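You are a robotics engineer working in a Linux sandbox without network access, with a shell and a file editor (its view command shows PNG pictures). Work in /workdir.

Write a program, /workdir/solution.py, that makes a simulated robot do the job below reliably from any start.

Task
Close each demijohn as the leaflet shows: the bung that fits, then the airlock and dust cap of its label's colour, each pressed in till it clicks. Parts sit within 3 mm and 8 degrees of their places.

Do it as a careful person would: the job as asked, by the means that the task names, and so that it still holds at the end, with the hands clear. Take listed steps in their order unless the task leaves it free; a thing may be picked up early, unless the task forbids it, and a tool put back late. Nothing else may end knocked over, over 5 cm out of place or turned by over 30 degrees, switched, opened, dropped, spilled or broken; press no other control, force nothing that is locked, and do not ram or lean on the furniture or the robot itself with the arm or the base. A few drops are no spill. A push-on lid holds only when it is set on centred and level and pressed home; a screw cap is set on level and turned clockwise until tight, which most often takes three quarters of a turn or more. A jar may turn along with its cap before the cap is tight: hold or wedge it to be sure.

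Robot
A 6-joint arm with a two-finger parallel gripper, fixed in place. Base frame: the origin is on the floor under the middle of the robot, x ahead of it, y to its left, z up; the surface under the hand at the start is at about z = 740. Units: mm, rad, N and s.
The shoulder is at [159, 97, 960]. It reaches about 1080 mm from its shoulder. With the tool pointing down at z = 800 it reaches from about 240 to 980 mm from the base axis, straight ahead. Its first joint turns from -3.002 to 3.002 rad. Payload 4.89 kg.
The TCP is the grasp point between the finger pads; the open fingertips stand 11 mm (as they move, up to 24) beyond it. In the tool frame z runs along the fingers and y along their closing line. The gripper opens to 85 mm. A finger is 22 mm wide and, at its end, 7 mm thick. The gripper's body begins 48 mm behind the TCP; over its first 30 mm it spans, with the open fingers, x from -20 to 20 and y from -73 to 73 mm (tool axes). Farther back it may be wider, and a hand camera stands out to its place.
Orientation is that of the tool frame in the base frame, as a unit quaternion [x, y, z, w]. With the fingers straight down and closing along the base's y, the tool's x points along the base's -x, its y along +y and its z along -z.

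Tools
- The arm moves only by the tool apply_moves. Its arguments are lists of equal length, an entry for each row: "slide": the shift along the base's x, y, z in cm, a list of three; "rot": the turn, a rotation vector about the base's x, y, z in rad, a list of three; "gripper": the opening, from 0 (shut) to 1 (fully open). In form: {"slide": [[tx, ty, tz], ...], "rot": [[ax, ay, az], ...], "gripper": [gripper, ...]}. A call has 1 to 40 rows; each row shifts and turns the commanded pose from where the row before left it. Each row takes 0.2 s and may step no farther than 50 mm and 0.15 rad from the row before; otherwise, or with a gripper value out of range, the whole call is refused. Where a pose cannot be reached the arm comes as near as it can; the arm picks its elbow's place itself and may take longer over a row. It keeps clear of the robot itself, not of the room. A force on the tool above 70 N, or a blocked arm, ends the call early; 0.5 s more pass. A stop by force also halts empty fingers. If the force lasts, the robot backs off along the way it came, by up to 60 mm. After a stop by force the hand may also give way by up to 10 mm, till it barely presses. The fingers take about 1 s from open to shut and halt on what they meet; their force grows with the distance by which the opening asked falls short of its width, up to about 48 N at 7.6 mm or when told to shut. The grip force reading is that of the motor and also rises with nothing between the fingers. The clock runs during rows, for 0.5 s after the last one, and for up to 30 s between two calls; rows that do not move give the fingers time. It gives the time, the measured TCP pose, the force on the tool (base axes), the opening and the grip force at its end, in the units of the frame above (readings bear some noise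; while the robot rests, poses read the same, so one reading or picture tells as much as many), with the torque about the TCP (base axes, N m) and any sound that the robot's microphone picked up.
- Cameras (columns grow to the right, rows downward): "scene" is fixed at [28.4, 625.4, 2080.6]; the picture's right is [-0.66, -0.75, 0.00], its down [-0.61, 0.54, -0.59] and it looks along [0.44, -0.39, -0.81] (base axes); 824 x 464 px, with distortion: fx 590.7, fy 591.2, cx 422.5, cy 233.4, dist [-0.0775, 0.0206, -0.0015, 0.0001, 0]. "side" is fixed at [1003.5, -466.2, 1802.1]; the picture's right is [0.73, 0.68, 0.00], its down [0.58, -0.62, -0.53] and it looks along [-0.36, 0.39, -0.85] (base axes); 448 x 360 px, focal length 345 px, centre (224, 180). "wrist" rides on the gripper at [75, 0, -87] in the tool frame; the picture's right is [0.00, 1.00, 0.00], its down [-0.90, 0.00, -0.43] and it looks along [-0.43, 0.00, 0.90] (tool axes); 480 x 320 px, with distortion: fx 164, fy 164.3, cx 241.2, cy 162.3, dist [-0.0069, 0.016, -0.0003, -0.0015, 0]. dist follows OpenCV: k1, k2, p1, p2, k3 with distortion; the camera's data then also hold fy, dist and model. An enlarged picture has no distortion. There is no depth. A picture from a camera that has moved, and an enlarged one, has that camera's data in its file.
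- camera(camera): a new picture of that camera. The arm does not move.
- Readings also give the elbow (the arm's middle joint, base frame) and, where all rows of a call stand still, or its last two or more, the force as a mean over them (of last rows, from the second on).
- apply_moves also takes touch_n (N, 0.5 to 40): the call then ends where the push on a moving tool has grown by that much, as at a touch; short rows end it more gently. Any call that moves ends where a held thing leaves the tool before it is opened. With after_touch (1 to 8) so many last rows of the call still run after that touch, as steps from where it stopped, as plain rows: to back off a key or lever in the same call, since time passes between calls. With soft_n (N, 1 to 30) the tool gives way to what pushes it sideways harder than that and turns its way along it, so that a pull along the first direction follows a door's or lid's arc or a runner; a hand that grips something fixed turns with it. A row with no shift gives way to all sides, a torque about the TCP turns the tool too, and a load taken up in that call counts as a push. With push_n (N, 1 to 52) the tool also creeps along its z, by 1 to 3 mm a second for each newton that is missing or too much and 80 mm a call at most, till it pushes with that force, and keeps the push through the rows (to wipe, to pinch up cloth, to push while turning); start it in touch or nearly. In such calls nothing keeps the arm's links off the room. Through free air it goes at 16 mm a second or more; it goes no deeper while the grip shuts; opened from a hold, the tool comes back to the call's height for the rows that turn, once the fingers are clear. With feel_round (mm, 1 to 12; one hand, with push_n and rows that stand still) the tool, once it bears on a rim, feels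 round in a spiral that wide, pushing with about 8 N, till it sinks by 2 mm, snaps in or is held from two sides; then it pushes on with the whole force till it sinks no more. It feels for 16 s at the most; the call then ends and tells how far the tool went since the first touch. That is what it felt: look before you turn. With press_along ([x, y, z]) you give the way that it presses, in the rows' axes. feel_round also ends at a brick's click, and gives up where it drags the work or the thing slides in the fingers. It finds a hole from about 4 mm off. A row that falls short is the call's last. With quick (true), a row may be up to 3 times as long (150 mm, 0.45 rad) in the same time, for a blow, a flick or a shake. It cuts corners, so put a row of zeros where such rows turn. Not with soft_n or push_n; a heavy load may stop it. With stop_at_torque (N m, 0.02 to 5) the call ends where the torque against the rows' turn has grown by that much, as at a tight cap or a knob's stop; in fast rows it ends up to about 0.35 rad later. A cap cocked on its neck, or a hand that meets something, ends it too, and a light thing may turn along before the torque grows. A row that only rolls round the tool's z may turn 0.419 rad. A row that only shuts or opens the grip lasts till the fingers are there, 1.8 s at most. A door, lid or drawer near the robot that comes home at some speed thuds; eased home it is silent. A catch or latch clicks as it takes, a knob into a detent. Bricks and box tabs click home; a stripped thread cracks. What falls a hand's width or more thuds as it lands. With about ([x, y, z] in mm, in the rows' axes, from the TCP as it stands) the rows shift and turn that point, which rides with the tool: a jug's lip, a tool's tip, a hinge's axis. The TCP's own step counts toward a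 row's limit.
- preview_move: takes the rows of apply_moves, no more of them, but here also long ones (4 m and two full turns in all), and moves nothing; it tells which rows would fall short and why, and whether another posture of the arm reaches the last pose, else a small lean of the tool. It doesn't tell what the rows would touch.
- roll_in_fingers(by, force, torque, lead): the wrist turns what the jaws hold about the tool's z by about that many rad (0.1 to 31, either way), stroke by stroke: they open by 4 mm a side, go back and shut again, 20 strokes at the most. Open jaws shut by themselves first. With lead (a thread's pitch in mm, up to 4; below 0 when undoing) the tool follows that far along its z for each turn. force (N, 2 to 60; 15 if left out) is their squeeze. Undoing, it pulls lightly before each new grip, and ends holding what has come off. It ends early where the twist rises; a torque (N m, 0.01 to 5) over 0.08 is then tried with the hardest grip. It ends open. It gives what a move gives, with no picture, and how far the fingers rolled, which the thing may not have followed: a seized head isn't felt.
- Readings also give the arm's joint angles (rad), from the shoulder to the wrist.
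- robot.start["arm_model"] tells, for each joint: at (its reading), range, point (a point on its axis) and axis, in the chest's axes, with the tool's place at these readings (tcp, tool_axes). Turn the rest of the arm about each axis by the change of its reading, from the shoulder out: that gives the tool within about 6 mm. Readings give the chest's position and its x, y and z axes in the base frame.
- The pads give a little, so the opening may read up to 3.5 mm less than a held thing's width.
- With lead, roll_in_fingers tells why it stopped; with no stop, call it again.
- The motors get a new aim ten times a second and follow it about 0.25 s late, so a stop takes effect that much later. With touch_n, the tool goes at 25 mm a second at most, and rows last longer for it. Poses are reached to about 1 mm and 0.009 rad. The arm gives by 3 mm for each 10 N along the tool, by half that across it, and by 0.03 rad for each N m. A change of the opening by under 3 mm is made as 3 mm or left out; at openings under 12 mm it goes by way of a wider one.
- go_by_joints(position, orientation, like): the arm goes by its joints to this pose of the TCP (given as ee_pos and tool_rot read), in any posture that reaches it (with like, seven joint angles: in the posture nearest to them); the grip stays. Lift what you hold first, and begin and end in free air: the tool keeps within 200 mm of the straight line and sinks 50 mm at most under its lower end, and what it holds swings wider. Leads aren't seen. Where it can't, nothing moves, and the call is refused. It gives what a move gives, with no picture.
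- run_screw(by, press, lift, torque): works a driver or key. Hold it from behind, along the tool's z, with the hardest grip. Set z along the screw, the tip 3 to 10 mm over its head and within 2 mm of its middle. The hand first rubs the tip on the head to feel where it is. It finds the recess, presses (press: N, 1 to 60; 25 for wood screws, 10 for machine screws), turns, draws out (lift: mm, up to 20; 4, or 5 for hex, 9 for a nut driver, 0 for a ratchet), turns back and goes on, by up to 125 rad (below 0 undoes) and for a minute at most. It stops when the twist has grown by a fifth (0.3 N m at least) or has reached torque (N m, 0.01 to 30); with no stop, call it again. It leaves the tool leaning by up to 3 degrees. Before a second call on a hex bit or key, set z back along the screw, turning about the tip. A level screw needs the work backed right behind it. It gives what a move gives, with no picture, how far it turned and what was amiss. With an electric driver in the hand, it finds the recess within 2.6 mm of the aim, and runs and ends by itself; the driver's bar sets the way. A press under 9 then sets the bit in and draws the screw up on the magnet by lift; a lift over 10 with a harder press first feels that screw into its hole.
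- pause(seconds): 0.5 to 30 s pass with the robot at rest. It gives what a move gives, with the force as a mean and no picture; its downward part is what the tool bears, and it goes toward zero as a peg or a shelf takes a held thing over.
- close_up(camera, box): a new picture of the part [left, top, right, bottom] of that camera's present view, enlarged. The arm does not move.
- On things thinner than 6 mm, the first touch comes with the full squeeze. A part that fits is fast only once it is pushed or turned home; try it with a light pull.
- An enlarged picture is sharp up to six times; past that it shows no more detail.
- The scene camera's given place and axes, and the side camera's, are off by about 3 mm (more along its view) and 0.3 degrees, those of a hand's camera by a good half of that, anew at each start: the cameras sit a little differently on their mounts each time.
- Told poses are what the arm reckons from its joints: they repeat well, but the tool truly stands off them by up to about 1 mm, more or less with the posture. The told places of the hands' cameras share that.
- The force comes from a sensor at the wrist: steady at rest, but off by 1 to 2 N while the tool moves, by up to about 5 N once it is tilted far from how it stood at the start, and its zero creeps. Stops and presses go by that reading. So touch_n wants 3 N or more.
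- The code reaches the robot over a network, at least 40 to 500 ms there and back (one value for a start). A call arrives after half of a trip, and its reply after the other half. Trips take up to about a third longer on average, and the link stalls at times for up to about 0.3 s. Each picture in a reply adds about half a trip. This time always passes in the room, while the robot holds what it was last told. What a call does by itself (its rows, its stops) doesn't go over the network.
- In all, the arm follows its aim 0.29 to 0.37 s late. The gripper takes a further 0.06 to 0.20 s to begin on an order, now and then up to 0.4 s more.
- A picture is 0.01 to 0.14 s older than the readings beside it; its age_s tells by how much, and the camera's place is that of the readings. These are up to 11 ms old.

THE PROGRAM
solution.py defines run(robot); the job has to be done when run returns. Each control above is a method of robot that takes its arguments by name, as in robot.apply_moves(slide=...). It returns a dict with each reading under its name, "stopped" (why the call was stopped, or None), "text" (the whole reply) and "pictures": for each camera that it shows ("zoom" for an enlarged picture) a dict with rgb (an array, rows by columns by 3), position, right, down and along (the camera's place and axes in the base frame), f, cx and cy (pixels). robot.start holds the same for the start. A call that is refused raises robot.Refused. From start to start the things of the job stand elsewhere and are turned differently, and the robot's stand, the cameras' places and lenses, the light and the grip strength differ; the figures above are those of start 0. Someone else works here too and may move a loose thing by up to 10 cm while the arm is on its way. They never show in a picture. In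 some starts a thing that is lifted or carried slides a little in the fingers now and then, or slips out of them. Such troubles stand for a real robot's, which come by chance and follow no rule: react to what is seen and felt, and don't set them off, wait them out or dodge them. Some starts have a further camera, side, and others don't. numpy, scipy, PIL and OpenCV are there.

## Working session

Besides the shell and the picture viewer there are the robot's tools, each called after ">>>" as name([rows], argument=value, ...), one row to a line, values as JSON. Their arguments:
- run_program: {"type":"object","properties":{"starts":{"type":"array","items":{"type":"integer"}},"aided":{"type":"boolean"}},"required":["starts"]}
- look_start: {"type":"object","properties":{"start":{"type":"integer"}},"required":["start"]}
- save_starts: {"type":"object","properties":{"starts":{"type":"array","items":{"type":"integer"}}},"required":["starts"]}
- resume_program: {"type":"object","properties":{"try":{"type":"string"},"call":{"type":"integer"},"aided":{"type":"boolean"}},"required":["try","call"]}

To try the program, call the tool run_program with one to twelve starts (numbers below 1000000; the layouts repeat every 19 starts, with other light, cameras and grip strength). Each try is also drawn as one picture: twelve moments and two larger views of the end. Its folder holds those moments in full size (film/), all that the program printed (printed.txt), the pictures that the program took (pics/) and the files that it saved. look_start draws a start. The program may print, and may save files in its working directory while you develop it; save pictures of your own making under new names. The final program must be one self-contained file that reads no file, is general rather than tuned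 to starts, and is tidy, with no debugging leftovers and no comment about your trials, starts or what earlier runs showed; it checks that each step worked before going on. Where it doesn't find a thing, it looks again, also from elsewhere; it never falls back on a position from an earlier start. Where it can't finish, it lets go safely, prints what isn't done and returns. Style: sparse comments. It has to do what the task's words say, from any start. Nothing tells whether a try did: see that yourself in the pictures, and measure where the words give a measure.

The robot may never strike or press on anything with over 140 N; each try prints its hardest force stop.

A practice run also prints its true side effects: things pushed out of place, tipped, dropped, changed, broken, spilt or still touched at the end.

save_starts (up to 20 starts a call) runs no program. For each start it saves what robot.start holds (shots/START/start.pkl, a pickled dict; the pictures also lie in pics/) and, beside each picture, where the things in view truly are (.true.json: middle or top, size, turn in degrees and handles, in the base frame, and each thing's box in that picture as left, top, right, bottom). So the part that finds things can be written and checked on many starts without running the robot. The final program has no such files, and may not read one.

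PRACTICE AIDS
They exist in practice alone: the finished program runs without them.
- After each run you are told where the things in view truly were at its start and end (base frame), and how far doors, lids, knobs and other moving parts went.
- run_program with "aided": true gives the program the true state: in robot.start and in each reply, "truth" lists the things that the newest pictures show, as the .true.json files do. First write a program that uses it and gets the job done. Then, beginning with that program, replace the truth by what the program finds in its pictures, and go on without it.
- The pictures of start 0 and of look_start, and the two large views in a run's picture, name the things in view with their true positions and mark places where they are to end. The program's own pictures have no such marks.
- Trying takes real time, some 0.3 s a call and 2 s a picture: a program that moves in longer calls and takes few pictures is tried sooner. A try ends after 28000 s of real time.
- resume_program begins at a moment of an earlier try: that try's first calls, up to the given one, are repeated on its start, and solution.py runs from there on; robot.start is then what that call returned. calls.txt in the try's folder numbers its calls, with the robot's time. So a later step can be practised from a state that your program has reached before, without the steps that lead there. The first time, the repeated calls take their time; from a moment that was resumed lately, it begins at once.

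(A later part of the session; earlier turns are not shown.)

```bash
cd /workdir; ls; ls dev; ls runs | tail -20; wc -l dev/*.py; cat dev/build.sh; cat dev/lg.sh
```

```text
dev
my
pics
runs
shots
solution.py
start0
a_geom.py
b_arm.py
build.sh
c_room.py
d_vision.py
e1.py
e2.py
e3.py
e_job.py
ed.py
frames.pkl
last_solution.py
lg.sh
m1.py
m2.py
mont.py
old_e_job.py
old_z_aided.py
show.py
t3.py
t_c1.py
t_c2.py
t_c3.py
t_col.py
t_common.py
t_f1.py
t_i1.py
t_n1.py
t_n2.py
t_over.py
t_over2.py
t_plan.py
t_plan2.py
t_plan3.py
t_s1.py
t_s2.py
t_s3.py
t_v1.py
t_v2.py
t_v3.py
t_v4.py
t_v5.py
x_lib.py
z_aided.py
z_spy.py
002_start15
003_start16
004_start16
005_start16
006_start14
006_start16
008_start14
008_start16
009_start14
009_start16
010_start14
011_start14
012_start14
012_start3
013_start14
013_start3
014_start0
014_start17
014_start5
014_start8
   184 dev/a_geom.py
   152 dev/b_arm.py
   229 dev/c_room.py
   309 dev/d_vision.py
    19 dev/e1.py
    39 dev/e2.py
    62 dev/e3.py
   532 dev/e_job.py
     2 dev/ed.py
  1439 dev/last_solution.py
    10 dev/m1.py
    46 dev/m2.py
    13 dev/mont.py
   247 dev/old_e_job.py
    88 dev/old_z_aided.py
    17 dev/show.py
    12 dev/t3.py
    10 dev/t_c1.py
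    44 dev/t_c2.py
    16 dev/t_c3.py
     9 dev/t_col.py
    48 dev/t_common.py
    14 dev/t_f1.py
    17 dev/t_i1.py
    10 dev/t_n1.py
    24 dev/t_n2.py
    17 dev/t_over.py
    27 dev/t_over2.py
    35 dev/t_plan.py
    12 dev/t_plan2.py
    13 dev/t_plan3.py
    18 dev/t_s1.py
    18 dev/t_s2.py
    14 dev/t_s3.py
    12 dev/t_v1.py
     7 dev/t_v2.py
    15 dev/t_v3.py
    28 dev/t_v4.py
     9 dev/t_v5.py
    55 dev/x_lib.py
    88 dev/z_aided.py
    84 dev/z_spy.py
  4044 total
#!/bin/bash
cd /workdir/dev
if [ "$1" = final ]; then cat a_geom.py b_arm.py c_room.py d_vision.py e_job.py | grep -v 'self\.log(' > ../solution.py
else cat a_geom.py b_arm.py c_room.py d_vision.py e_job.py z_spy.py > ../solution.py; fi
python3 -c "import ast;ast.parse(open('/workdir/solution.py').read())"; wc -l ../solution.py
#!/bin/bash
# condensed logs
for r in "$@"; do echo "== $r"; grep -E 'DROP|TRUE MOVE|>>|SEARCH|felt|fetching|put down|left the tool|reject.*e0\.[3-9]|ERR.* ([5-9]|[0-9][0-9]+)\.[0-9]deg' /workdir/runs/$r/log.txt | grep -vE 'reject.*e0\.[0-2]|airlock.*(179|180)\.[0-9]deg' | cut -c1-${W:-170}; done
```

```bash
cd /workdir; cat dev/a_geom.py dev/b_arm.py
```

```text
"""Close three demijohns: first the bungs, then the airlocks, then the dust caps.

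Lengths are in mm. Every part is a solid of revolution; its pose is its middle and its axis,
which points from the end that goes in first to the top.
"""
import contextlib
import itertools
from dataclasses import dataclass, field

import cv2
import numpy as np
from scipy import ndimage
from scipy.spatial.transform import Rotation

RANDOM = np.random.default_rng(0)
UP = np.array([0.0, 0.0, 1.0])
TOOL_DOWN = np.diag([-1.0, 1.0, -1.0])
FULL_GAP = 85.0
FINGER_HALF_WIDTH = 11.0
FINGER_THICKNESS = 7.0
MAST = np.array([-81.0, -170.0])    # the post on the robot's own stand
MAST_KEEP_OFF = 60.0
TABLE_Z = 740.0
NECK_HEIGHT = 196.0
NECK_PITCH = 125.0
BODY_RADIUS = 55.5
LABEL_BELOW_RIM = 96.0
CRATE_HALF = np.array([195.0, 70.0])
CRATE_HEIGHT = 78.0
CRATE_END_HEIGHT = 93.0
BLOCK_HALF = np.array([100.0, 30.0])
BLOCK_HEIGHT = 24.0
BLOCK_PITCH = 70.0
LEAFLET_SIZE = np.array([424.0, 305.0])
LEAFLET_LEAN = np.radians(29.5)
STACK_HEIGHTS = {"bung": 15.0, "airlock": 65.0, "cap": 70.0}    # over the rim, in the order of fitting
COLOURS = {  # hue in degrees, saturation, least value
    "wood": ((24, 46), (0.3, 0.76), 0.22),
    "green": ((85, 170), (0.24, 1), 0.15),
    "glass": ((50, 170), (0.1, 0.7), 0.1),
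    "red": ((-15, 10), (0.55, 1), 0.15),
    "yellow": ((41, 60), (0.68, 1), 0.3),
    "blue": ((200, 250), (0.3, 1), 0.15),
    "orange": ((8, 24), (0.68, 1), 0.2),
    "white": ((0, 360), (0, 0.22), 0.45),
    "tan": ((26, 44), (0.35, 0.8), 0.2),
}


class Trouble(Exception):
    """A step did not work; the caller may try it again."""


class Lost(Trouble):
    """A part is nowhere to be seen."""


class Shape:
    """A solid of revolution, given by its cross-section as (station along the axis, radius) corners."""

    CELL = 0.25

    def __init__(self, corners, colour):
        self.corners, self.colour = np.array(corners, float), colour
        self.half, self.radius = np.abs(self.corners).max(0)
        self.size = np.hypot(self.half, self.radius)
        self.section = np.zeros((2 * int(self.half / self.CELL) + 9, int(self.radius / self.CELL) + 5), np.uint8)
        cv2.fillPoly(self.section, [self.cells(*self.corners.T)[::-1].T.copy()], 1)
        self.core = cv2.erode(self.section, np.ones((5, 5)))

    def cells(self, station, radius):
        rows, columns = self.section.shape
        return np.array([np.clip(station / self.CELL + rows / 2, 0, rows - 1),
                         np.clip(radius / self.CELL + 0.5, 0, columns - 1)], np.int32)

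    def covers(self, points, axis, section):
        """Which points, given from the middle, lie in the solid."""
        station = points @ axis
        radius = np.sqrt(np.maximum((points * points).sum(-1) - station ** 2, 0))
        return section[tuple(self.cells(station, radius))] > 0

    def edges(self, axis, eye):
        """Points on the rims and the outline that an eye sees, with their directions; all from the middle."""
        first, second = across(axis)
        bearing, off_axis = np.arctan2(eye @ second, eye @ first), np.hypot(eye @ first, eye @ second)
        points, tangents = [], []

        def spoke(angle):
            return np.multiply.outer(np.cos(angle), first) + np.multiply.outer(np.sin(angle), second)

        for (s, r), (next_s, next_r) in zip(self.corners, np.roll(self.corners, -1, 0)):
            angles = np.linspace(0, 2 * np.pi, int(14 * np.sqrt(r)), endpoint=False)
            points.append(s * axis + r * spoke(angles))
            tangents.append(spoke(angles + np.pi / 2))
            if next_s - s > 3:
                cosine = (r + (next_r - r) / (next_s - s) * (eye @ axis - s)) / max(off_axis, 1e-6)
                for angle in bearing + np.array([-1, 1]) * np.arccos(cosine) if abs(cosine) < 1 else ():
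                    a, b = s * axis + r * spoke(angle), next_s * axis + next_r * spoke(angle)
                    points.append(np.linspace(a, b, int((next_s - s) / 1.2) + 2)[1:-1])
                    tangents.append(np.tile(unit(b - a), (len(points[-1]), 1)))
        points, tangents = np.vstack(points), np.vstack(tangents)
        sight = points[:, None] + np.geomspace(0.8, 2 * self.size, 30)[:, None] * unit(eye - points)[:, None]
        seen = ~self.covers(sight, axis, self.core).any(1)
        return points[seen], tangents[seen]


@dataclass(eq=False)
class Part:
    name: str
    kind: str
    shape: Shape
    grip_at: float      # station where the pads take it
    bare_to: float      # the fingers have to stay above this station while it goes in
    sinks: float        # how far its lower end goes below the rim that takes it
    telltale: tuple = None      # station and radius of a ring that shows only when it stands upside down
    centre: np.ndarray = None
    axis: np.ndarray = None
    last_seen: np.ndarray = None
    shunned: list = field(default_factory=list)     # hand orientations with which a grasp failed
    mistaken: list = field(default_factory=list)    # places where it seemed to be and was not
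    clicks_before: int = 0
    inserted: bool = False
    home: bool = False

    def __post_init__(self):
        self.half, self.radius, self.colour = self.shape.half, self.shape.radius, self.shape.colour


def make_parts():
    parts = []
    for name, colour, head, plug in (("rubber", "orange", 19.75, 16.2), ("cork", "tan", 17.1, 13.5),
                                     ("silicone", "white", 14.45, 11.0)):
        corners = ((-15, 4.4), (-15, plug - 1.3), (-12.5, plug), (0, plug), (0, head), (15, head), (15, 6), (13.3, 4.4))
        parts.append(Part(f"{name} bung", "bung", Shape(corners, colour), 8, -5, 15, (-15, plug - 1.3)))
    for colour in ("red", "yellow", "blue"):
        corners = ((-35, 0), (-35, 3), (-33, 3.8), (-15, 3.8), (-15, 9.5), (-7, 16), (35, 16), (35, 14.8), (34.9, 0))
        parts.append(Part(f"{colour} airlock", "airlock", Shape(corners, colour), 15, -10, 20))
        corners = ((-5.7, 16.3), (-7, 17.7), (-7, 18.9), (6.25, 18.9), (7, 18.4), (7, 0), (2, 0), (2, 16.3))
        parts.append(Part(f"{colour} dust cap", "cap", Shape(corners, colour), 3, -30, 9, corners[0]))
    return parts


def make_lips():
    """The rims of the three necks, the widest first."""
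    return [Shape(((-2.5, bore), (-2.5, bore + 7.4), (0, bore + 6.1), (0, bore + 2)), "lip") for bore in (16.3, 13.5, 10.9)]


def unit(v):
    v = np.asarray(v, float)
    return v / np.maximum(np.linalg.norm(v, axis=-1, keepdims=True), 1e-9)


def turn(vector):
    return Rotation.from_rotvec(vector).as_matrix()


def heading(angle):
    angle = np.asarray(angle, float)
    return np.stack([np.cos(angle), np.sin(angle), 0 * angle], -1)


def across(axis):
    """Two unit vectors square to the axis; the first one is level."""
    first = unit(np.cross(UP, axis)) if abs(axis[2]) < 0.999 else np.array([1.0, 0.0, 0.0])
    second = unit(np.cross(axis, first))
    return np.cross(second, axis), second


def swing(a, b):
    """The smallest turn that takes direction a to direction b."""
    return Rotation.align_vectors([b], [a])[0].as_matrix()


def grid(middle, half, cell):
    """Points of a level square round a middle."""
    steps = np.arange(-half, half + cell / 2, cell)
    return middle + np.stack(np.meshgrid(steps, steps, [0.0], indexing="ij"), -1)[:, :, 0]


def tip_depth(gap):
    """How far the fingertips stand beyond the TCP at this opening."""
    return np.sqrt(57.0 ** 2 - (gap / 2 - 5.5) ** 2) - 32.7


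class Kinematics:
    """Closed-form model of the arm, in the posture that it starts in (elbow up)."""

    def __init__(self, start):
        model = start["arm_model"]
        point = np.array(model["point"], float)
        side, wrist_axis, tool_axis = (np.array(model["axis"][i]) for i in (1, 5, 6))

        def in_plane(v):
            return np.linalg.norm(v - (v @ side) * side)

        self.base = point[0] + start["chest position"]
        self.upper = in_plane(point[3] - point[1])
        self.fore = in_plane(point[4] - point[3])
        self.offsets = [(point[i] - point[0]) @ side for i in (1, 4, 5)]
        self.wrist = abs((point[6] - point[5]) @ wrist_axis)
        self.hand = (np.array(model["tcp"]) - point[5]) @ tool_axis
        self.limits = np.delete(np.array(model["range"], float), 2, axis=0) + [0.06, -0.06]
        self.limits[2, 0] = 0.18
        self.limits[4] = [0.4, 2.52]

    def inverse(self, p, R):
        """Joint angles for tool poses, and how far inside the limits they are (negative: out of reach)."""
        x, z = R[..., 0], R[..., 2]
        w = p - self.base - self.hand * z
        reach = np.maximum(np.hypot(w[..., 0], w[..., 1]), self.offsets[2] + 1)
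        q1 = np.arctan2(w[..., 1], w[..., 0]) - np.arcsin(self.offsets[2] / reach)
        out, side = heading(q1), heading(q1 + np.pi / 2)
        q5 = np.arccos(np.clip((z * side).sum(-1), -1, 1))
        pitch = np.arctan2(-(z * out).sum(-1), -z[..., 2])
        link = np.cos(pitch)[..., None] * out - np.sin(pitch)[..., None] * UP
        q6 = np.arctan2((R[..., 1] * link).sum(-1), -(x * link).sum(-1))
        w = w - self.wrist * link
        r, h = (w * out).sum(-1), w[..., 2]
        bend = (r * r + h * h - self.upper ** 2 - self.fore ** 2) / (2 * self.upper * self.fore)
        q3 = np.arccos(np.clip(bend, -1, 1))
        q2 = np.arctan2(r, h) - np.arctan2(self.fore * np.sin(q3), self.upper + self.fore * np.cos(q3))
        q = np.stack(np.broadcast_arrays(q1, q2, q3, q2 + q3 - pitch, q5, q6), -1)
        return q, np.minimum(q - self.limits[:, 0], self.limits[:, 1] - q).min(-1)

    def forward(self, q):
        """Tool poses, and the ends of the forearm and of the wrist's links."""
        q1, q2, q3, q4, q5, q6 = (q[..., i, None] for i in range(6))
        out, side = heading(q[..., 0]), heading(q[..., 0] + np.pi / 2)

        def leaning(angle):
            return np.sin(angle) * out + np.cos(angle) * UP

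        elbow = self.base + self.upper * leaning(q2) + self.offsets[1] * side
        wrist1 = elbow + self.fore * leaning(q2 + q3)
        wrist2 = wrist1 + (self.offsets[2] - self.offsets[1]) * side
        link = leaning(q2 + q3 - q4 + np.pi / 2)
        z = side * np.cos(q5) - leaning(q2 + q3 - q4) * np.sin(q5)
        x = -link * np.cos(q6) - np.cross(z, link) * np.sin(q6)
        wrist3 = wrist2 + self.wrist * link
        links = ((elbow, wrist1, 22), (wrist1 - 22 * side, wrist2, 7), (wrist2 - 22 * link, wrist3, 6))
        return wrist3 + self.hand * z, np.stack([x, np.cross(z, x), z], -1), links

    def balls(self, q, gap, load=()):
        """The arm, the hand and its load as balls: their middles and radii."""
        p, R, links = self.forward(q)
        tip = tip_depth(gap)
        hand = [(0, 0, -z, 41) for z in np.linspace(108, self.hand + 22, 7)]
        hand += [(0, 0, -72, 24), (80, 0, -99, 24), (55, 0, -120, 15), (-38, 0, -105, 27), (-38, 0, -130, 27), *load]
        for s in (-1, 1):
            hand += [(x, s * (gap / 2 + 3.5), tip - z, 5.5) for x in (-6.5, 6.5) for z in (4, 14, 24)]
            hand += [(0, s * (gap / 2 + 10), tip - 36, 14), (0, s * (gap * 0.4 + 20), tip - 58, 21),
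                     (0, s * 46, -80, 24)]
        hand = np.array(hand, float)
        middles = [p[..., None, :] + hand[:, :3] @ np.swapaxes(R, -1, -2)]
        for a, b, count in links:
            middles.append(a[..., None, :] + np.linspace(0, 1, count)[:, None] * (b - a)[..., None, :])
        middles = np.concatenate(middles, -2)
        return middles, np.r_[hand[:, 3], np.full(middles.shape[-2] - len(hand), 40.0)]


class Arm:
    """Moves the robot and keeps its latest readings."""

    def __init__(self, robot, kinematics):
        self.robot, self.model = robot, kinematics
        self.opening = FULL_GAP
        self.clicks = 0
        self.note(robot.start)

    def note(self, reply):
        self.p = np.array(reply["ee_pos"], float)
        self.R = Rotation.from_quat(reply["tool_rot"]).as_matrix()
        self.force = np.array(reply.get("mean force", reply["force"]), float)
        self.gap, self.squeeze = reply["finger_gap"], reply["finger_force"]
        self.stopped = reply["stopped"]
        self.clicks += any(word in str(reply.get("heard", "")) for word in ("snap", "click"))

    @property
    def joints(self):
        return self.model.inverse(self.p, self.R)[0]

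    def rows(self, slides, turns, rest=2, **options):
        slides = np.vstack([slides, np.zeros((rest, 3))]) / 10
        turns = np.vstack([turns, np.zeros((rest, 3))])
        for i in range(0, len(slides), 40):
            chunk = slides[i:i + 40].tolist()
            self.note(self.robot.apply_moves(slide=chunk, rot=turns[i:i + 40].tolist(),
                                             gripper=[self.opening / FULL_GAP] * len(chunk), **options))
            if self.stopped:
                return False
        return True

    def follow(self, waypoints):
        """Go through joint waypoints, easing in and out at each."""
        path = [waypoints[0][None]]
        for a, b in zip(waypoints, waypoints[1:]):
            p, R, _ = self.model.forward(np.linspace(a, b, 20))
            angle = (Rotation.from_matrix(R[1:]) * Rotation.from_matrix(R[:-1]).inv()).magnitude()
            longest = max(np.linalg.norm(np.diff(p, axis=0), axis=1).max() / 42, angle.max() / 0.13) * 19
            if longest > 0.005:
                count = int(longest) + 3
                speed = np.minimum(1, np.minimum(np.arange(count) + 1, count - np.arange(count)) / 2.5)
                speed = np.r_[speed, np.ones(1) * 0.4]
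                path.append(a + (np.cumsum(speed) / speed.sum())[:, None] * (b - a))
        p, R, _ = self.model.forward(np.vstack(path))
        if len(p) < 2:
            return
        R = Rotation.from_matrix(R)
        if not self.rows(np.diff(p, axis=0), (R[1:] * R[:-1].inv()).as_rotvec()):
            raise Trouble(f"the move was stopped ({self.stopped})")
        if np.linalg.norm(self.p - p[-1]) > 8:
            raise Trouble("the arm fell short of its aim")

    def line(self, p, R=None, step=20, **options):
        """Go straight to a pose; False if something stopped the move."""
        spin = Rotation.from_matrix((self.R if R is None else R) @ self.R.T).as_rotvec()
        count = int(max(np.linalg.norm(p - self.p) / step, np.linalg.norm(spin) / 0.08)) + 1
        return self.rows(np.tile((p - self.p) / count, (count, 1)), np.tile(spin / count, (count, 1)), **options)

    def reach(self, p, R=None, within=1.5):
        """Go straight to a pose and correct till the hand is that near."""
        for _ in range(4):
            if not self.line(p, R):
                raise Trouble(f"the move was stopped ({self.stopped})")
            if np.linalg.norm(self.p - p) < within:
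                return
            R = None
        if np.linalg.norm(self.p - p) > 5:
            raise Trouble("the arm fell short of its aim")

    def fingers(self, opening):
        if opening != self.opening:
            self.opening = opening
            self.rows(np.zeros((1, 3)), np.zeros((1, 3)))
```

```bash
cd /workdir; cat dev/c_room.py
```

```text
@dataclass(eq=False)
class Demijohn:
    rim: np.ndarray     # middle of the neck's top
    lip: Shape = None
    colour: str = ""
    fitted: list = field(default_factory=list)
    stack: float = 0.0  # height of what has been put on it


def to_box(points, centre, along, half, height):
    """Distance to a box that stands on the table."""
    d = points - centre
    flat = np.stack([d @ along, d @ np.cross(UP, along)], -1)
    out = np.concatenate([np.abs(flat) - half, d[..., 2:] - height], -1)
    return np.linalg.norm(np.maximum(out, 0), axis=-1) + np.minimum(out.max(-1), 0)


def to_cylinder(points, centre, axis, radius, half):
    d = points - centre
    station = d @ axis
    out = np.stack([np.sqrt(np.maximum((d * d).sum(-1) - station ** 2, 0)) - radius, np.abs(station) - half], -1)
    return np.linalg.norm(np.maximum(out, 0), axis=-1) + np.minimum(out.max(-1), 0)


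def to_leaflet(points, foot, along):
    """Distance to the wedge that the leaflet and its stand fill."""
    d = points - foot
    back = d @ np.cross(along, UP)
    depth, height = LEAFLET_SIZE[1] * np.sin(LEAFLET_LEAN), LEAFLET_SIZE[1] * np.cos(LEAFLET_LEAN)
    side = np.max([d[..., 2] * np.sin(LEAFLET_LEAN) - back * np.cos(LEAFLET_LEAN), d[..., 2] - height, back - depth - 20], 0)
    out = np.stack([np.abs(d @ along) - LEAFLET_SIZE[0] / 2, side], -1)
    return np.linalg.norm(np.maximum(out, 0), axis=-1) + np.minimum(out.max(-1), 0)


class Room:
    """What is known to stand on the table."""

    CELL = 10.0
    HALF = 900.0

    def __init__(self, parts):
        self.parts = parts
        self.table = TABLE_Z
        self.jars = []
        self.crate = None       # middle on the table, long direction
        self.block = None
        self.leaflet = None
        self.to_unknown = None  # maps round the crate: distance to other tall things, and to the table's edge
        self.to_edge = None

    def on_map(self, image, points):
        cells = ((points - self.crate[0])[..., :2] + self.HALF) / self.CELL
        return ndimage.map_coordinates(image, cells.reshape(-1, 2).T, order=1, mode="nearest").reshape(cells.shape[:-1])

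    @property
    def back(self):
        """The level direction across the crate that leads away from the robot."""
        back = np.cross(self.crate[1], UP)
        return back * np.sign(back @ self.crate[0])

    def chart(self, views):
        """Map the bare table; what hides it from all views is taken for a tall thing or a wall."""
        floor = grid(self.crate[0], self.HALF, self.CELL)
        seen = np.any([view.shows(view.project(floor)) for view in views], 0)
        wood = np.any([ndimage.binary_opening(view.sample(view.mask("wood"), floor) > 0.5, iterations=2) for view in views], 0)
        self.to_unknown = None
        bare = ndimage.binary_closing(wood | (self.distance(floor, loose=False) < 30), np.ones((7, 7)))
        regions = ndimage.label(bare)[0]
        bare = regions == regions[len(floor) // 2, len(floor) // 2]
        unknown = seen & ~bare & (ndimage.binary_fill_holes(bare) | ((floor - self.crate[0]) @ self.back > 0))
        self.to_edge = ndimage.distance_transform_edt(bare) * self.CELL
        self.to_unknown = ndimage.distance_transform_edt(~unknown) * self.CELL - 10 if unknown.any() else None

    def hides(self, eye, point):
        """Whether a fixed thing is in the line of sight."""
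        return self.distance(np.linspace(point, eye, 120), loose=False).min() < 0

    def distance(self, points, skip=None, loose=True):
        """Distance from points to the nearest thing, the table's top left aside."""
        best = np.minimum(np.linalg.norm(points[..., :2] - MAST, axis=-1) - MAST_KEEP_OFF, 300.0)
        if self.to_unknown is not None:
            best = np.minimum(best, np.hypot(self.on_map(self.to_unknown, points), np.maximum(points[..., 2] - self.table - 300, 0)))
        if self.leaflet is not None:
            best = np.minimum(best, to_leaflet(points, *self.leaflet) - 3)
        if self.crate is not None:
            middle, along = self.crate
            best = np.minimum(best, to_box(points, middle, along, CRATE_HALF, CRATE_HEIGHT))
            for end in middle + np.outer([-1, 1], along) * (CRATE_HALF[0] - 6):
                best = np.minimum(best, to_box(points, end, along, (6, CRATE_HALF[1]), CRATE_END_HEIGHT))
        if self.block is not None and loose:
            best = np.minimum(best, to_box(points, *self.block, BLOCK_HALF, BLOCK_HEIGHT))
        for jar in self.jars:
            r = np.linalg.norm((points - jar.rim)[..., :2], axis=-1)
            z = points[..., 2] - jar.rim[2]
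            best = np.minimum(best, np.maximum(np.maximum(r - 57, z + 20), (r + z - 5) * 0.707))
            if jar is not skip:
                best = np.minimum(best, to_cylinder(points, jar.rim + (jar.stack / 2 - 15) * UP, UP, 22, jar.stack / 2 + 15))
        for part in self.parts if loose else ():
            if part is not skip and part.centre is not None and not part.home:
                best = np.minimum(best, to_cylinder(points, part.centre, part.axis, part.radius, part.half))
        return best

    def clearance(self, balls, skip=None):
        """Smallest distance from the balls to anything; fingertips and load may come down to the table."""
        middles, radii = balls
        gaps = self.distance(middles, skip) - radii
        over = np.where(radii > 20, middles[..., 2] - radii - self.table, np.inf)
        return np.minimum(gaps, over).min(-1)


@dataclass
class Hold:
    """A part's pose in the tool frame, and the opening with which the fingers pass it."""
    centre: np.ndarray
    axis: np.ndarray
    gap: float

    def balls(self, part):
        stations = np.linspace(-1, 1, 5) * max(part.half - 8, 0)
        return [(*(self.centre + s * self.axis), min(part.radius + 1, 20)) for s in stations]


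class Planner:
    """Chooses grasps, hand poses and paths that are in reach and clear of things."""

    def __init__(self, kinematics, room):
        self.arm, self.room = kinematics, room

    def rate(self, p, R, offsets, gap, skip=None):
        """Joints, clearance and reach margin of poses, the worst over some offsets from each."""
        q, margin = self.arm.inverse(p[:, None] + offsets, R[:, None])
        margin = margin.min(1)
        clear = np.full(len(p), -1.0)
        usable = margin > 0
        if usable.any():
            clear[usable] = self.room.clearance(self.arm.balls(q[usable], gap), skip).min(1)
        return q[:, 0], clear, margin

    @staticmethod
    def penalty(clear, margin):
        cost = 12 / np.maximum(clear, 0.1) + 3 * np.maximum(0.25 - margin, 0)
        return np.where((clear > 3) & (margin > 0), cost, np.inf)

    def tips_clear(self, p, R, gap):
        corner = FINGER_HALF_WIDTH * abs(R[2, 0]) + (gap / 2 + FINGER_THICKNESS) * abs(R[2, 1])
        return p[2] + tip_depth(gap - 14) * R[2, 2] - corner > self.room.table - 1

    def grasps(self, part, shun=()):
        """Ways to take the part, best first: (cost, position, orientation, hold). Shuns orientations that failed."""
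        gap = 2 * part.radius + 14
        closed_tip = tip_depth(2 * part.radius)
        first, second = across(part.axis)
        upright = abs(part.axis[2]) > 0.7
        rolls = np.arange(0, 360, 10) if upright else -90 * np.sign(second[2]) + np.arange(-30, 31, 6)
        roll, slant, flip = (a.reshape(-1, 1) for a in np.meshgrid(np.radians(rolls), np.radians(np.arange(0, 181, 5)), (1, -1)))
        side = np.cos(roll) * first + np.sin(roll) * second
        z = np.sin(slant) * side - np.cos(slant) * part.axis
        y = flip * np.cross(part.axis, side)
        R = np.stack([np.cross(y, z), y, z], -1)
        R, slant = R[z[:, 2] < -0.65], slant[z[:, 2] < -0.65, 0]
        rise = np.abs(R[:, 2])
        inverted = part.axis[2] < -0.7
        grip = part.centre + (part.half - 14 if inverted else part.grip_at) * part.axis
        low = grip[2] - FINGER_HALF_WIDTH * rise[:, 0] - (gap / 2 + FINGER_THICKNESS) * rise[:, 1]
        beyond = np.minimum((low - self.room.table - 2.5) / rise[:, 2], 15)
        beyond = np.minimum(beyond, (part.grip_at - part.bare_to - FINGER_HALF_WIDTH * np.sin(slant)) / np.maximum(np.cos(slant), 0.01))
        cost = np.arccos(np.minimum(rise[:, 2], 1)) * (1.5 if upright else 0.3) + 4 * rise[:, 1] + 0.1 * np.maximum(7 - beyond, 0)
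        if inverted:    # only a leaning hand can lay it on its side
            cost = cost + 3 * (rise[:, 2] > 0.72)
        for failed in shun:
            cost = cost + 3 * np.maximum(np.einsum("nij,ij->n", R, failed) - 2.6, 0) / 0.4
        p = grip + (beyond - closed_tip)[:, None] * R[:, :, 2]
        p, R, cost = p[beyond > 2.5], R[beyond > 2.5], cost[beyond > 2.5]
        offsets = -np.array([0, 25, 55])[None, :, None] * R[:, None, :, 2]
        q, clear, margin = self.rate(p, R, offsets, gap, part)
        cost = cost + self.penalty(clear, margin) + 0.1 * np.abs(q[:, 5])
        return [(cost[i], p[i], R[i], Hold(R[i].T @ (part.centre - p[i]), R[i].T @ part.axis, gap))
                for i in np.argsort(cost) if np.isfinite(cost[i])]

    def puts(self, hold, centre, axis, skip=None, near=None):
        """The best hand pose that brings the held part to this place and direction: (cost, p, R)."""
        R = turn(np.radians(np.arange(0, 360, 10))[:, None] * axis) @ swing(hold.axis, axis)
        p = centre - R @ hold.centre
        offsets = np.stack([0 * p, 0 * p + 35 * UP, -45 * R[:, :, 2]], 1)
        q, clear, margin = self.rate(p, R, offsets, hold.gap, skip)
        cost = self.penalty(clear, margin) + 0.3 * np.abs(q[:, 4] - np.pi / 2) + 0.1 * np.abs(q[:, 5])
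        if near is not None:
            cost = cost + 0.15 * np.abs(q - near).max(1)
        best = np.argmin(cost)
        return cost[best], p[best], R[best]

    def route(self, start, goal, gap, load=(), skip=None):
        """Joint waypoints from start to goal, over what is in the way."""
        def leg(a, b):
            steps = int(np.abs(b - a).max() / 0.025) + 2
            return self.room.clearance(self.arm.balls(np.linspace(a, b, steps), gap, load), skip)

        def exits(q):
            p, R, _ = self.arm.forward(q)
            inward = -unit((p - self.arm.base) * [1, 1, 0])
            own = leg(q, q)[0]
            found = [([q], 0.0, np.inf)]
            for back, rise in itertools.product((0, 70), (50, 110, 170, 240, 320)):
                for pull in (0, 50, 110, 180):
                    way = np.array([p - back * R[:, 2], p - back * R[:, 2] + rise * UP + pull * inward])
                    joints, margin = self.arm.inverse(way, R)
                    if margin.min() > -0.02:
                        chain = [q, *joints] if back else [q, joints[1]]
                        clear = min(leg(a, b).min() for a, b in zip(chain, chain[1:]))
                        if clear > min(own - 3, 12):
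                            found.append((chain, back + rise + pull, clear))
                            break
            return found, own

        (outs, own_start), (ins, own_goal) = exits(start), exits(goal)
        best, best_clear = None, 4.0
        for (out, *_), (into, *_) in sorted(itertools.product(outs, ins), key=lambda pair: pair[0][1] + pair[1][1]):
            clear = leg(out[-1], into[-1])
            ramp = 5.0 * np.arange(len(clear))
            wanted = np.minimum(30, np.minimum(own_start - 2 + ramp, own_goal - 2 + ramp[::-1]))
            if (clear >= wanted).all():
                return out + into[::-1]
            if clear.min() > best_clear:
                best, best_clear = out + into[::-1], clear.min()
        if best is None:
            raise Trouble("there is no clear way for the arm")
        return best
```

```bash
cd /workdir; cat dev/d_vision.py
```

```text
class View:
    """A picture with its camera."""

    def __init__(self, picture):
        self.position = np.array(picture["position"], float)
        self.axes = np.column_stack([picture[key] for key in ("right", "down", "along")])
        self.focal = np.array([picture["f"], picture.get("fy", picture["f"])], float)
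        self.centre = np.array([picture["cx"], picture["cy"]], float)
        self.dist = np.array(picture.get("dist", np.zeros(5)), float)
        self.rgb = np.asarray(picture["rgb"], np.float32) / 255
        self.size = np.array(self.rgb.shape[1::-1])
        self.hue, self.saturation, self.value = cv2.split(cv2.cvtColor(cv2.GaussianBlur(self.rgb, (0, 0), 0.7),
                                                                       cv2.COLOR_RGB2HSV))
        self.fields = {}

    def project(self, points):
        local = (points - self.position) @ self.axes
        flat = local[..., :2] / np.maximum(local[..., 2:], 1e-3)
        r2 = np.minimum((flat * flat).sum(-1, keepdims=True), 4)
        return self.centre + self.focal * flat * (1 + self.dist[0] * r2 + self.dist[1] * r2 * r2)

    def shows(self, pixels, border=0):
        return ((pixels >= border) & (pixels <= self.size - 1 - border)).all(-1)

    def sample(self, image, points):
        """An image's values where the points appear; zero outside the picture."""
        pixels = np.clip(self.project(points), -9, 9999).astype(np.float32)
        values = cv2.remap(np.asarray(image, np.float32), pixels.reshape(-1, pixels.shape[-2], 2), None, cv2.INTER_LINEAR)
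        return values.reshape(points.shape[:-1] + image.shape[2:])

    def mask(self, colour):
        if colour == "lip":     # the deepest green in a close picture of a neck
            red, green, _ = cv2.split(cv2.GaussianBlur(self.rgb, (0, 0), 1))
            return green - red > max(0.6 * np.percentile(green - red, 98.5), 0.06)
        (hue_from, hue_to), (least, most), darkest = COLOURS[colour]
        return (((self.hue - hue_from) % 360 <= hue_to - hue_from) & (self.saturation >= least)
                & (self.saturation <= most) & (self.value >= darkest))

    def patches(self, mask, z):
        """The middles at height z of a mask's patches, and their areas in square mm."""
        _, _, stats, middles = cv2.connectedComponentsWithStats(mask.astype(np.uint8))
        for pixels, middle in zip(stats[1:, cv2.CC_STAT_AREA], middles[1:]):
            ray = self.axes @ np.r_[(middle - self.centre) / self.focal, 1]
            if ray[2] < -0.1:
                depth = (z - self.position[2]) / ray[2]
                yield self.position + depth * ray, pixels * depth ** 2 / self.focal.prod() / np.linalg.norm(ray)

    def holes(self, z):
        """Small dark spots in something of the wood's colour, as points at height z."""
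        span = 2 * int(8 * self.focal[0] / (self.position[2] - z)) + 3
        around = cv2.morphologyEx(self.value, cv2.MORPH_CLOSE, np.ones((span, span)))
        ring = 10 * heading(np.arange(12) * np.pi / 6)
        return [spot for spot, area in self.patches(self.value < 0.55 * around, z)
                if 12 < area < 170 and self.sample(self.mask("tan"), spot + ring).mean() > 0.7]

    def edge_normals(self, points, tangents):
        """What the edge field reads where an edge runs along these tangents."""
        run = unit(self.project(points + 0.1 * tangents) - self.project(points))
        return np.column_stack([run[:, 1] ** 2 - run[:, 0] ** 2, -2 * run[:, 0] * run[:, 1]])

    def edge_field(self, blur):
        """Edges as doubled-angle vectors, weak and strong ones alike near unit length."""
        if blur not in self.fields:
            smooth = cv2.GaussianBlur(self.rgb, (0, 0), blur) * blur * 2.5 / 8
            gx, gy = cv2.Sobel(smooth, -1, 1, 0), cv2.Sobel(smooth, -1, 0, 1)
            xx, yy, xy = (gx * gx).sum(-1), (gy * gy).sum(-1), (gx * gy).sum(-1)
            strength = np.sqrt(xx + yy) + 1e-6
            nearby = cv2.dilate(strength, np.ones((2 * int(2 * blur) + 1,) * 2))
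            self.fields[blur] = np.dstack([xx - yy, 2 * xy]) / (strength * (nearby + 0.05))[..., None]
        return self.fields[blur]


def refine(score, mean, root, count=300, keep=25):
    """One round of a cross-entropy search: the new mean and spread."""
    samples = mean + RANDOM.standard_normal((count, len(mean))) @ root.T
    best = samples[np.argsort(-score(samples))[:keep]]
    spread = 0.6 * np.cov(best.T) + 0.4 * (best - mean).T @ (best - mean) / keep + 0.05 * root @ root.T
    return best.mean(0), np.linalg.cholesky(spread)


@dataclass
class Fit:
    centre: np.ndarray
    axis: np.ndarray
    edge: float         # how well the model's edges lie on the picture's
    fill: float         # share of the model that has the right colour
    spill: float        # share of its surroundings that has it too

    @property
    def score(self):
        return self.edge + 0.5 * (self.fill - self.spill)

    def convincing(self, colour, least_edge=0.28):
        """Cork has the table's colour, so its edges alone must tell."""
        if colour == "tan":
            return self.edge > least_edge and self.fill > 0.6
        return self.edge > least_edge and self.fill > 0.3 and self.spill < 0.5 * self.fill


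def fit(view, shape, centre, axis, shifts, spins=(), hidden=None, rounds=10):
    """Fit a shape to a picture. It may move by about these shifts and turn by about these rotation vectors;
    hidden tells which points the picture can't show."""
    spins = np.reshape(spins, (-1, 3))
    moves, spins = np.vstack([shifts, 0 * spins]), np.vstack([0 * shifts, spins])
    colour = view.mask(shape.colour).astype(np.float32)
    mean, root = np.zeros(len(moves)), np.eye(len(moves))
    scale = view.focal[0] / np.linalg.norm(view.position - centre)

    def shown(points):
        return view.shows(view.project(points), 2) & (True if hidden is None else ~hidden(points))

    for step in range(rounds + 1):
        middle, up = centre + mean @ moves, turn(mean @ spins) @ axis
        eye = view.position - middle
        points, tangents = shape.edges(up, eye)
        sheet = RANDOM.uniform(-1, 1, (500, 2)) @ np.array(across(unit(eye))) * (shape.size + 4)
        rays = sheet[:, None] + np.linspace(-1, 1, 40)[:, None] * shape.size * unit(sheet - eye)[:, None]
        hit = shape.covers(rays, up, shape.section).any(1)
        seen, usable = shown(middle + points), shown(middle + sheet)
        if seen.sum() < 20 or (usable & hit).sum() < 10 or (usable & ~hit).sum() < 10:
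            return Fit(middle, up, 0, 0, 0)
        points, tangents, sheet, hit = points[seen], tangents[seen], sheet[usable], hit[usable]
        normals = view.edge_normals(middle + points, tangents)
        unsure = scale * (np.linalg.norm(root.T @ moves) + np.linalg.norm(root.T @ spins) * shape.half) / 2
        edges = view.edge_field(1.2 if step > rounds - 3 else float(1.2 * 2 ** np.clip(np.round(np.log2(unsure / 3)), 0, 2)))

        def measures(samples):
            delta = samples - mean
            placed = middle + (delta @ moves)[:, None] + np.vstack([points, sheet]) @ np.swapaxes(turn(delta @ spins), 1, 2)
            edge = (view.sample(edges, placed[:, :len(points)]) * normals).sum(-1).mean(1)
            tint = view.sample(colour, placed[:, len(points):])
            return edge, tint[:, hit].mean(1), tint[:, ~hit].mean(1)

        def score(samples):
            edge, fill, spill = measures(samples)
            return edge + (step < rounds - 3) * (fill - spill) - 0.004 * (samples ** 2).sum(1)

        if step < rounds:
            mean, root = refine(score, mean, root)
    return Fit(middle, up, *(float(value[0]) for value in measures(mean[None])))


def crate_guesses(views, middle, table):
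    """Places and long directions where three green necks stand in a row on wood, the likeliest first."""
    cell = 8.0
    floor = grid(middle * [1, 1, 0] + table * UP, 1100, cell)
    jar, wood = np.zeros(floor.shape[:2], np.float32), np.zeros(floor.shape[:2], np.float32)
    for view in views:
        lip = cv2.blur(view.sample(view.mask("green"), floor + (NECK_HEIGHT - 4) * UP), (5, 5))
        glass = view.sample(view.mask("glass"), floor + (NECK_HEIGHT - 55) * UP)
        jar += (lip + 0.2) * np.maximum(cv2.blur(glass, (9, 9)) - cv2.blur(glass, (41, 41)), 0)
        wood += view.sample(view.mask("wood"), floor)
    wood = cv2.blur(np.minimum(wood, 1), (5, 5))

    def shifted(image, by):
        return ndimage.shift(image, -np.round(by[:2] / cell), order=0)

    angles = np.radians(np.arange(0, 180, 5))
    scores = []
    for along, side in zip(heading(angles), heading(angles + np.pi / 2)):
        row = sum(np.sqrt(np.abs(shifted(jar, k * NECK_PITCH * along))) for k in (-1, 0, 1))
        left, right = (sum(shifted(wood, k * 170 * along + s * off * side) for k in (-1, 0, 1) for off in (140, 240))
                       for s in (-1, 1))
        scores.append(row * np.minimum(np.minimum(left, right), 2.5))
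    in_reach = np.abs(np.linalg.norm((floor - middle)[..., :2], axis=-1) - 630) < 300
    best, angle = np.max(scores, 0) * in_reach, angles[np.argmax(scores, 0)]
    peaks = np.argwhere((best == ndimage.maximum_filter(best, 31)) & (best > 0.3 * best.max()))
    peaks = sorted(map(tuple, peaks), key=lambda peak: -best[peak])
    return [(floor[peak], heading(angle[peak])) for peak in peaks[:3]]


def recognise(view, part, spot, table, hidden):
    """The part's best fit to a picture, among the ways that it can rest near a spot."""
    def at(height):
        return spot + (view.position - spot) * (table + height - spot[2]) / (view.position[2] - spot[2])

    def settled(rough):
        return fit_resting(view, part, rough.centre, rough.axis, 2, hidden)

    fits = []
    if part.kind != "airlock":
        fits.append(settled(fit_resting(view, part, at(part.half), UP, 6, hidden, rounds=7)))
        if fits[0].score > 0.85:
            return fits[0]
    lying = [fit_resting(view, part, at(part.radius), axis, 6, hidden, rounds=6) for axis in heading(np.arange(12) * np.pi / 6)]
    fits += map(settled, sorted(lying, key=lambda found: -found.score)[:3])
    return max(fits, key=lambda found: found.score)


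def fit_resting(view, part, centre, axis, unsure, hidden, rounds=10):
    """Fit a part that rests on the table; of a standing one, also tell which end is up."""
    shifts = np.diag([unsure, unsure, 0.7])
    if abs(axis[2]) < 0.7:
        spins = [0.03 * unsure * UP] + [0.03 * unsure * across(axis)[0]] * (part.kind == "bung")
        return fit(view, part.shape, centre, axis, shifts, spins, hidden, rounds)
    upright, inverted = (fit(view, part.shape, centre, way, shifts, (), hidden, rounds) for way in (UP, -UP))
    angles = np.arange(48) * np.pi / 24
    ring = inverted.centre - part.telltale[0] * UP + part.telltale[1] * heading(angles)
    strength = (view.sample(view.edge_field(1.2), ring) * view.edge_normals(ring, heading(angles + np.pi / 2))).sum(1)
    return inverted if np.percentile(strength, 30) > 0.17 or inverted.edge > upright.edge else upright


def fit_lips(view, lips, guess):
    """The best fit of each size of lip to a picture of a neck from above."""
    rings = ndimage.binary_fill_holes(ndimage.binary_closing(view.mask("lip"), iterations=2))
    spots = [spot for spot, area in view.patches(rings, guess[2]) if 500 < area < 2500][:2] or [guess]
    return [max((fit(view, lip, spot + rise * UP, UP, np.diag([3, 3, 3])) for spot in spots for rise in (-4, 4)),
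                key=lambda found: found.score) for lip in lips]


def find_leaflet(views, middle, back):
    """The middle of the leaflet's lower edge and the direction of that edge, or None."""
    papers = [cv2.GaussianBlur(np.clip(2 * view.rgb.min(-1) - view.rgb.max(-1), 0, 1), (0, 0), 0.7) for view in views]
    steps, ones = np.linspace(-0.9, 0.9, 8), np.ones(8)
    border = np.column_stack([np.r_[steps, steps, -ones, ones], np.r_[-ones, ones, steps, steps]])
    outward = np.trunc(border)

    def score(samples, margin):
        along = heading(samples[:, 2:])
        up = np.sin(LEAFLET_LEAN) * np.cross(along, UP) + np.cos(LEAFLET_LEAN) * UP
        foot = middle + np.pad(samples[:, None, :2], ((0, 0), (0, 0), (0, 1)))
        inner, outer = ((border + (0, 1)) * LEAFLET_SIZE / 2 + sign * margin * outward for sign in (-1, 1))
        inner, outer = (foot + on[:, :1] * along + on[:, 1:] * up for on in (inner, outer))
        return sum((np.clip(view.sample(paper, inner) - view.sample(paper, outer), -0.3, 0.3)
                    * view.shows(view.project(outer))).mean(1) for view, paper in zip(views, papers))

    facing = np.arctan2(back[1], back[0]) + np.pi / 2
    samples = (0, 0, facing) + RANDOM.uniform(-1, 1, (30000, 3)) * (750, 750, 0.8)
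    found = []
    for mean in samples[np.argsort(-score(samples, 40))[:8]]:
        root = np.diag([25, 25, 0.12])
        for margin in (30, 25, 20, 15, 10, 8, 6, 5, 5):
            mean, root = refine(lambda tried: score(tried, margin), mean, root)
        found.append((score(mean[None], 6)[0], *mean))
    contrast, x, y, angle = max(found)
    return (middle + (x, y, 0), heading(angle)) if contrast > 0.12 else None


def find_block(views, table):
    """The airlock block, by its row of three holes: its middle and long direction, or None."""
    for view in views:
        holes = view.holes(table + BLOCK_HEIGHT)
        for a, b in itertools.combinations(holes, 2):
            if abs(np.linalg.norm(a - b) - 2 * BLOCK_PITCH) < 8 and any(np.linalg.norm(c - (a + b) / 2) < 5 for c in holes):
                return (a + b) / 2 - BLOCK_HEIGHT * UP, unit(b - a)
    return None


def read_labels(views, jars):
    """The label colours of the demijohns, in their order."""
    colours = ("red", "yellow", "blue")
    spokes = heading(np.arange(48) * np.pi / 24)
    votes = np.zeros((3, 3))
    for view, (i, jar) in itertools.product(views, enumerate(jars)):
        band = jar.rim - LABEL_BELOW_RIM * UP + BODY_RADIUS * spokes
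        facing = (unit(view.position - band) * spokes).sum(1) > 0.25
        votes[i] += [view.sample(view.mask(colour), band) @ facing for colour in colours]
    order = max(itertools.permutations(range(3)), key=lambda order: np.sqrt(votes[range(3), order]).sum())
    if np.sort(votes[range(3), order])[1] < 4:
        raise Trouble("the labels can't be read")
    return [colours[k] for k in order]


class Eyes:
    """Takes enlarged pictures with the hand's camera."""

    def __init__(self, robot, arm):
        self.robot, self.arm = robot, arm
        self.lens = View(robot.start["pictures"]["wrist"])
        self.mount = arm.R.T @ (self.lens.position - arm.p)
        self.mount_axes = arm.R.T @ self.lens.axes
        self.error = np.zeros(3)    # told place of the camera less its true one, in the tool frame

    def take(self, box):
        box = [int(round(edge)) for edge in box]
        view = View(self.robot.close_up(camera="wrist", box=box)["pictures"]["zoom"])
        view.position -= self.arm.R @ self.error
        return view

    def overviews(self):
        """New pictures of the fixed cameras."""
        names = [name for name in self.robot.start["pictures"] if name != "wrist"]
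        return [View(self.robot.camera(camera=name)["pictures"][name]) for name in names]

    def behind_hand(self, points):
        """Which points the fingers or the palm hide from the camera."""
        arm, eye = self.arm, self.mount - self.error
        rays = (points - arm.p) @ arm.R - eye
        share = (np.linspace(-1, 1, 7)[:, None] * (FINGER_HALF_WIDTH + 1) - eye[0]) / np.minimum(rays[:, 0], -1e-3)
        x, y, z = np.moveaxis(eye + np.minimum(share, 1)[..., None] * rays, -1, 0)
        finger = (np.abs(y) > arm.gap / 2 - 1.2) & (np.abs(y) < arm.gap / 2 + 40) & (z < tip_depth(arm.gap) + 1.5)
        return ((np.abs(x) < FINGER_HALF_WIDTH + 1.1) & (finger | (z < -44))).any(0)

    def wide(self):
        """All that the camera sees above the open fingers."""
        width, height = self.lens.size
        return self.take((0.22 * width, 4, 0.78 * width, 0.57 * height))

    def close(self, point, radius):
        """A picture that holds a ball of this radius round the point."""
        self.lens.position = self.arm.p + self.arm.R @ (self.mount - self.error)
        self.lens.axes = self.arm.R @ self.mount_axes
        size = self.lens.size
        ball = self.lens.project(point + radius * np.vstack([self.lens.axes.T[:2], -self.lens.axes.T[:2]]))
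        half = np.clip((np.ptp(ball, axis=0) / size).max(), 1 / 6, 1) * size / 2
        middle = np.clip(ball.mean(0), half, size - half)
        return self.take(np.r_[middle - half, middle + half])
```

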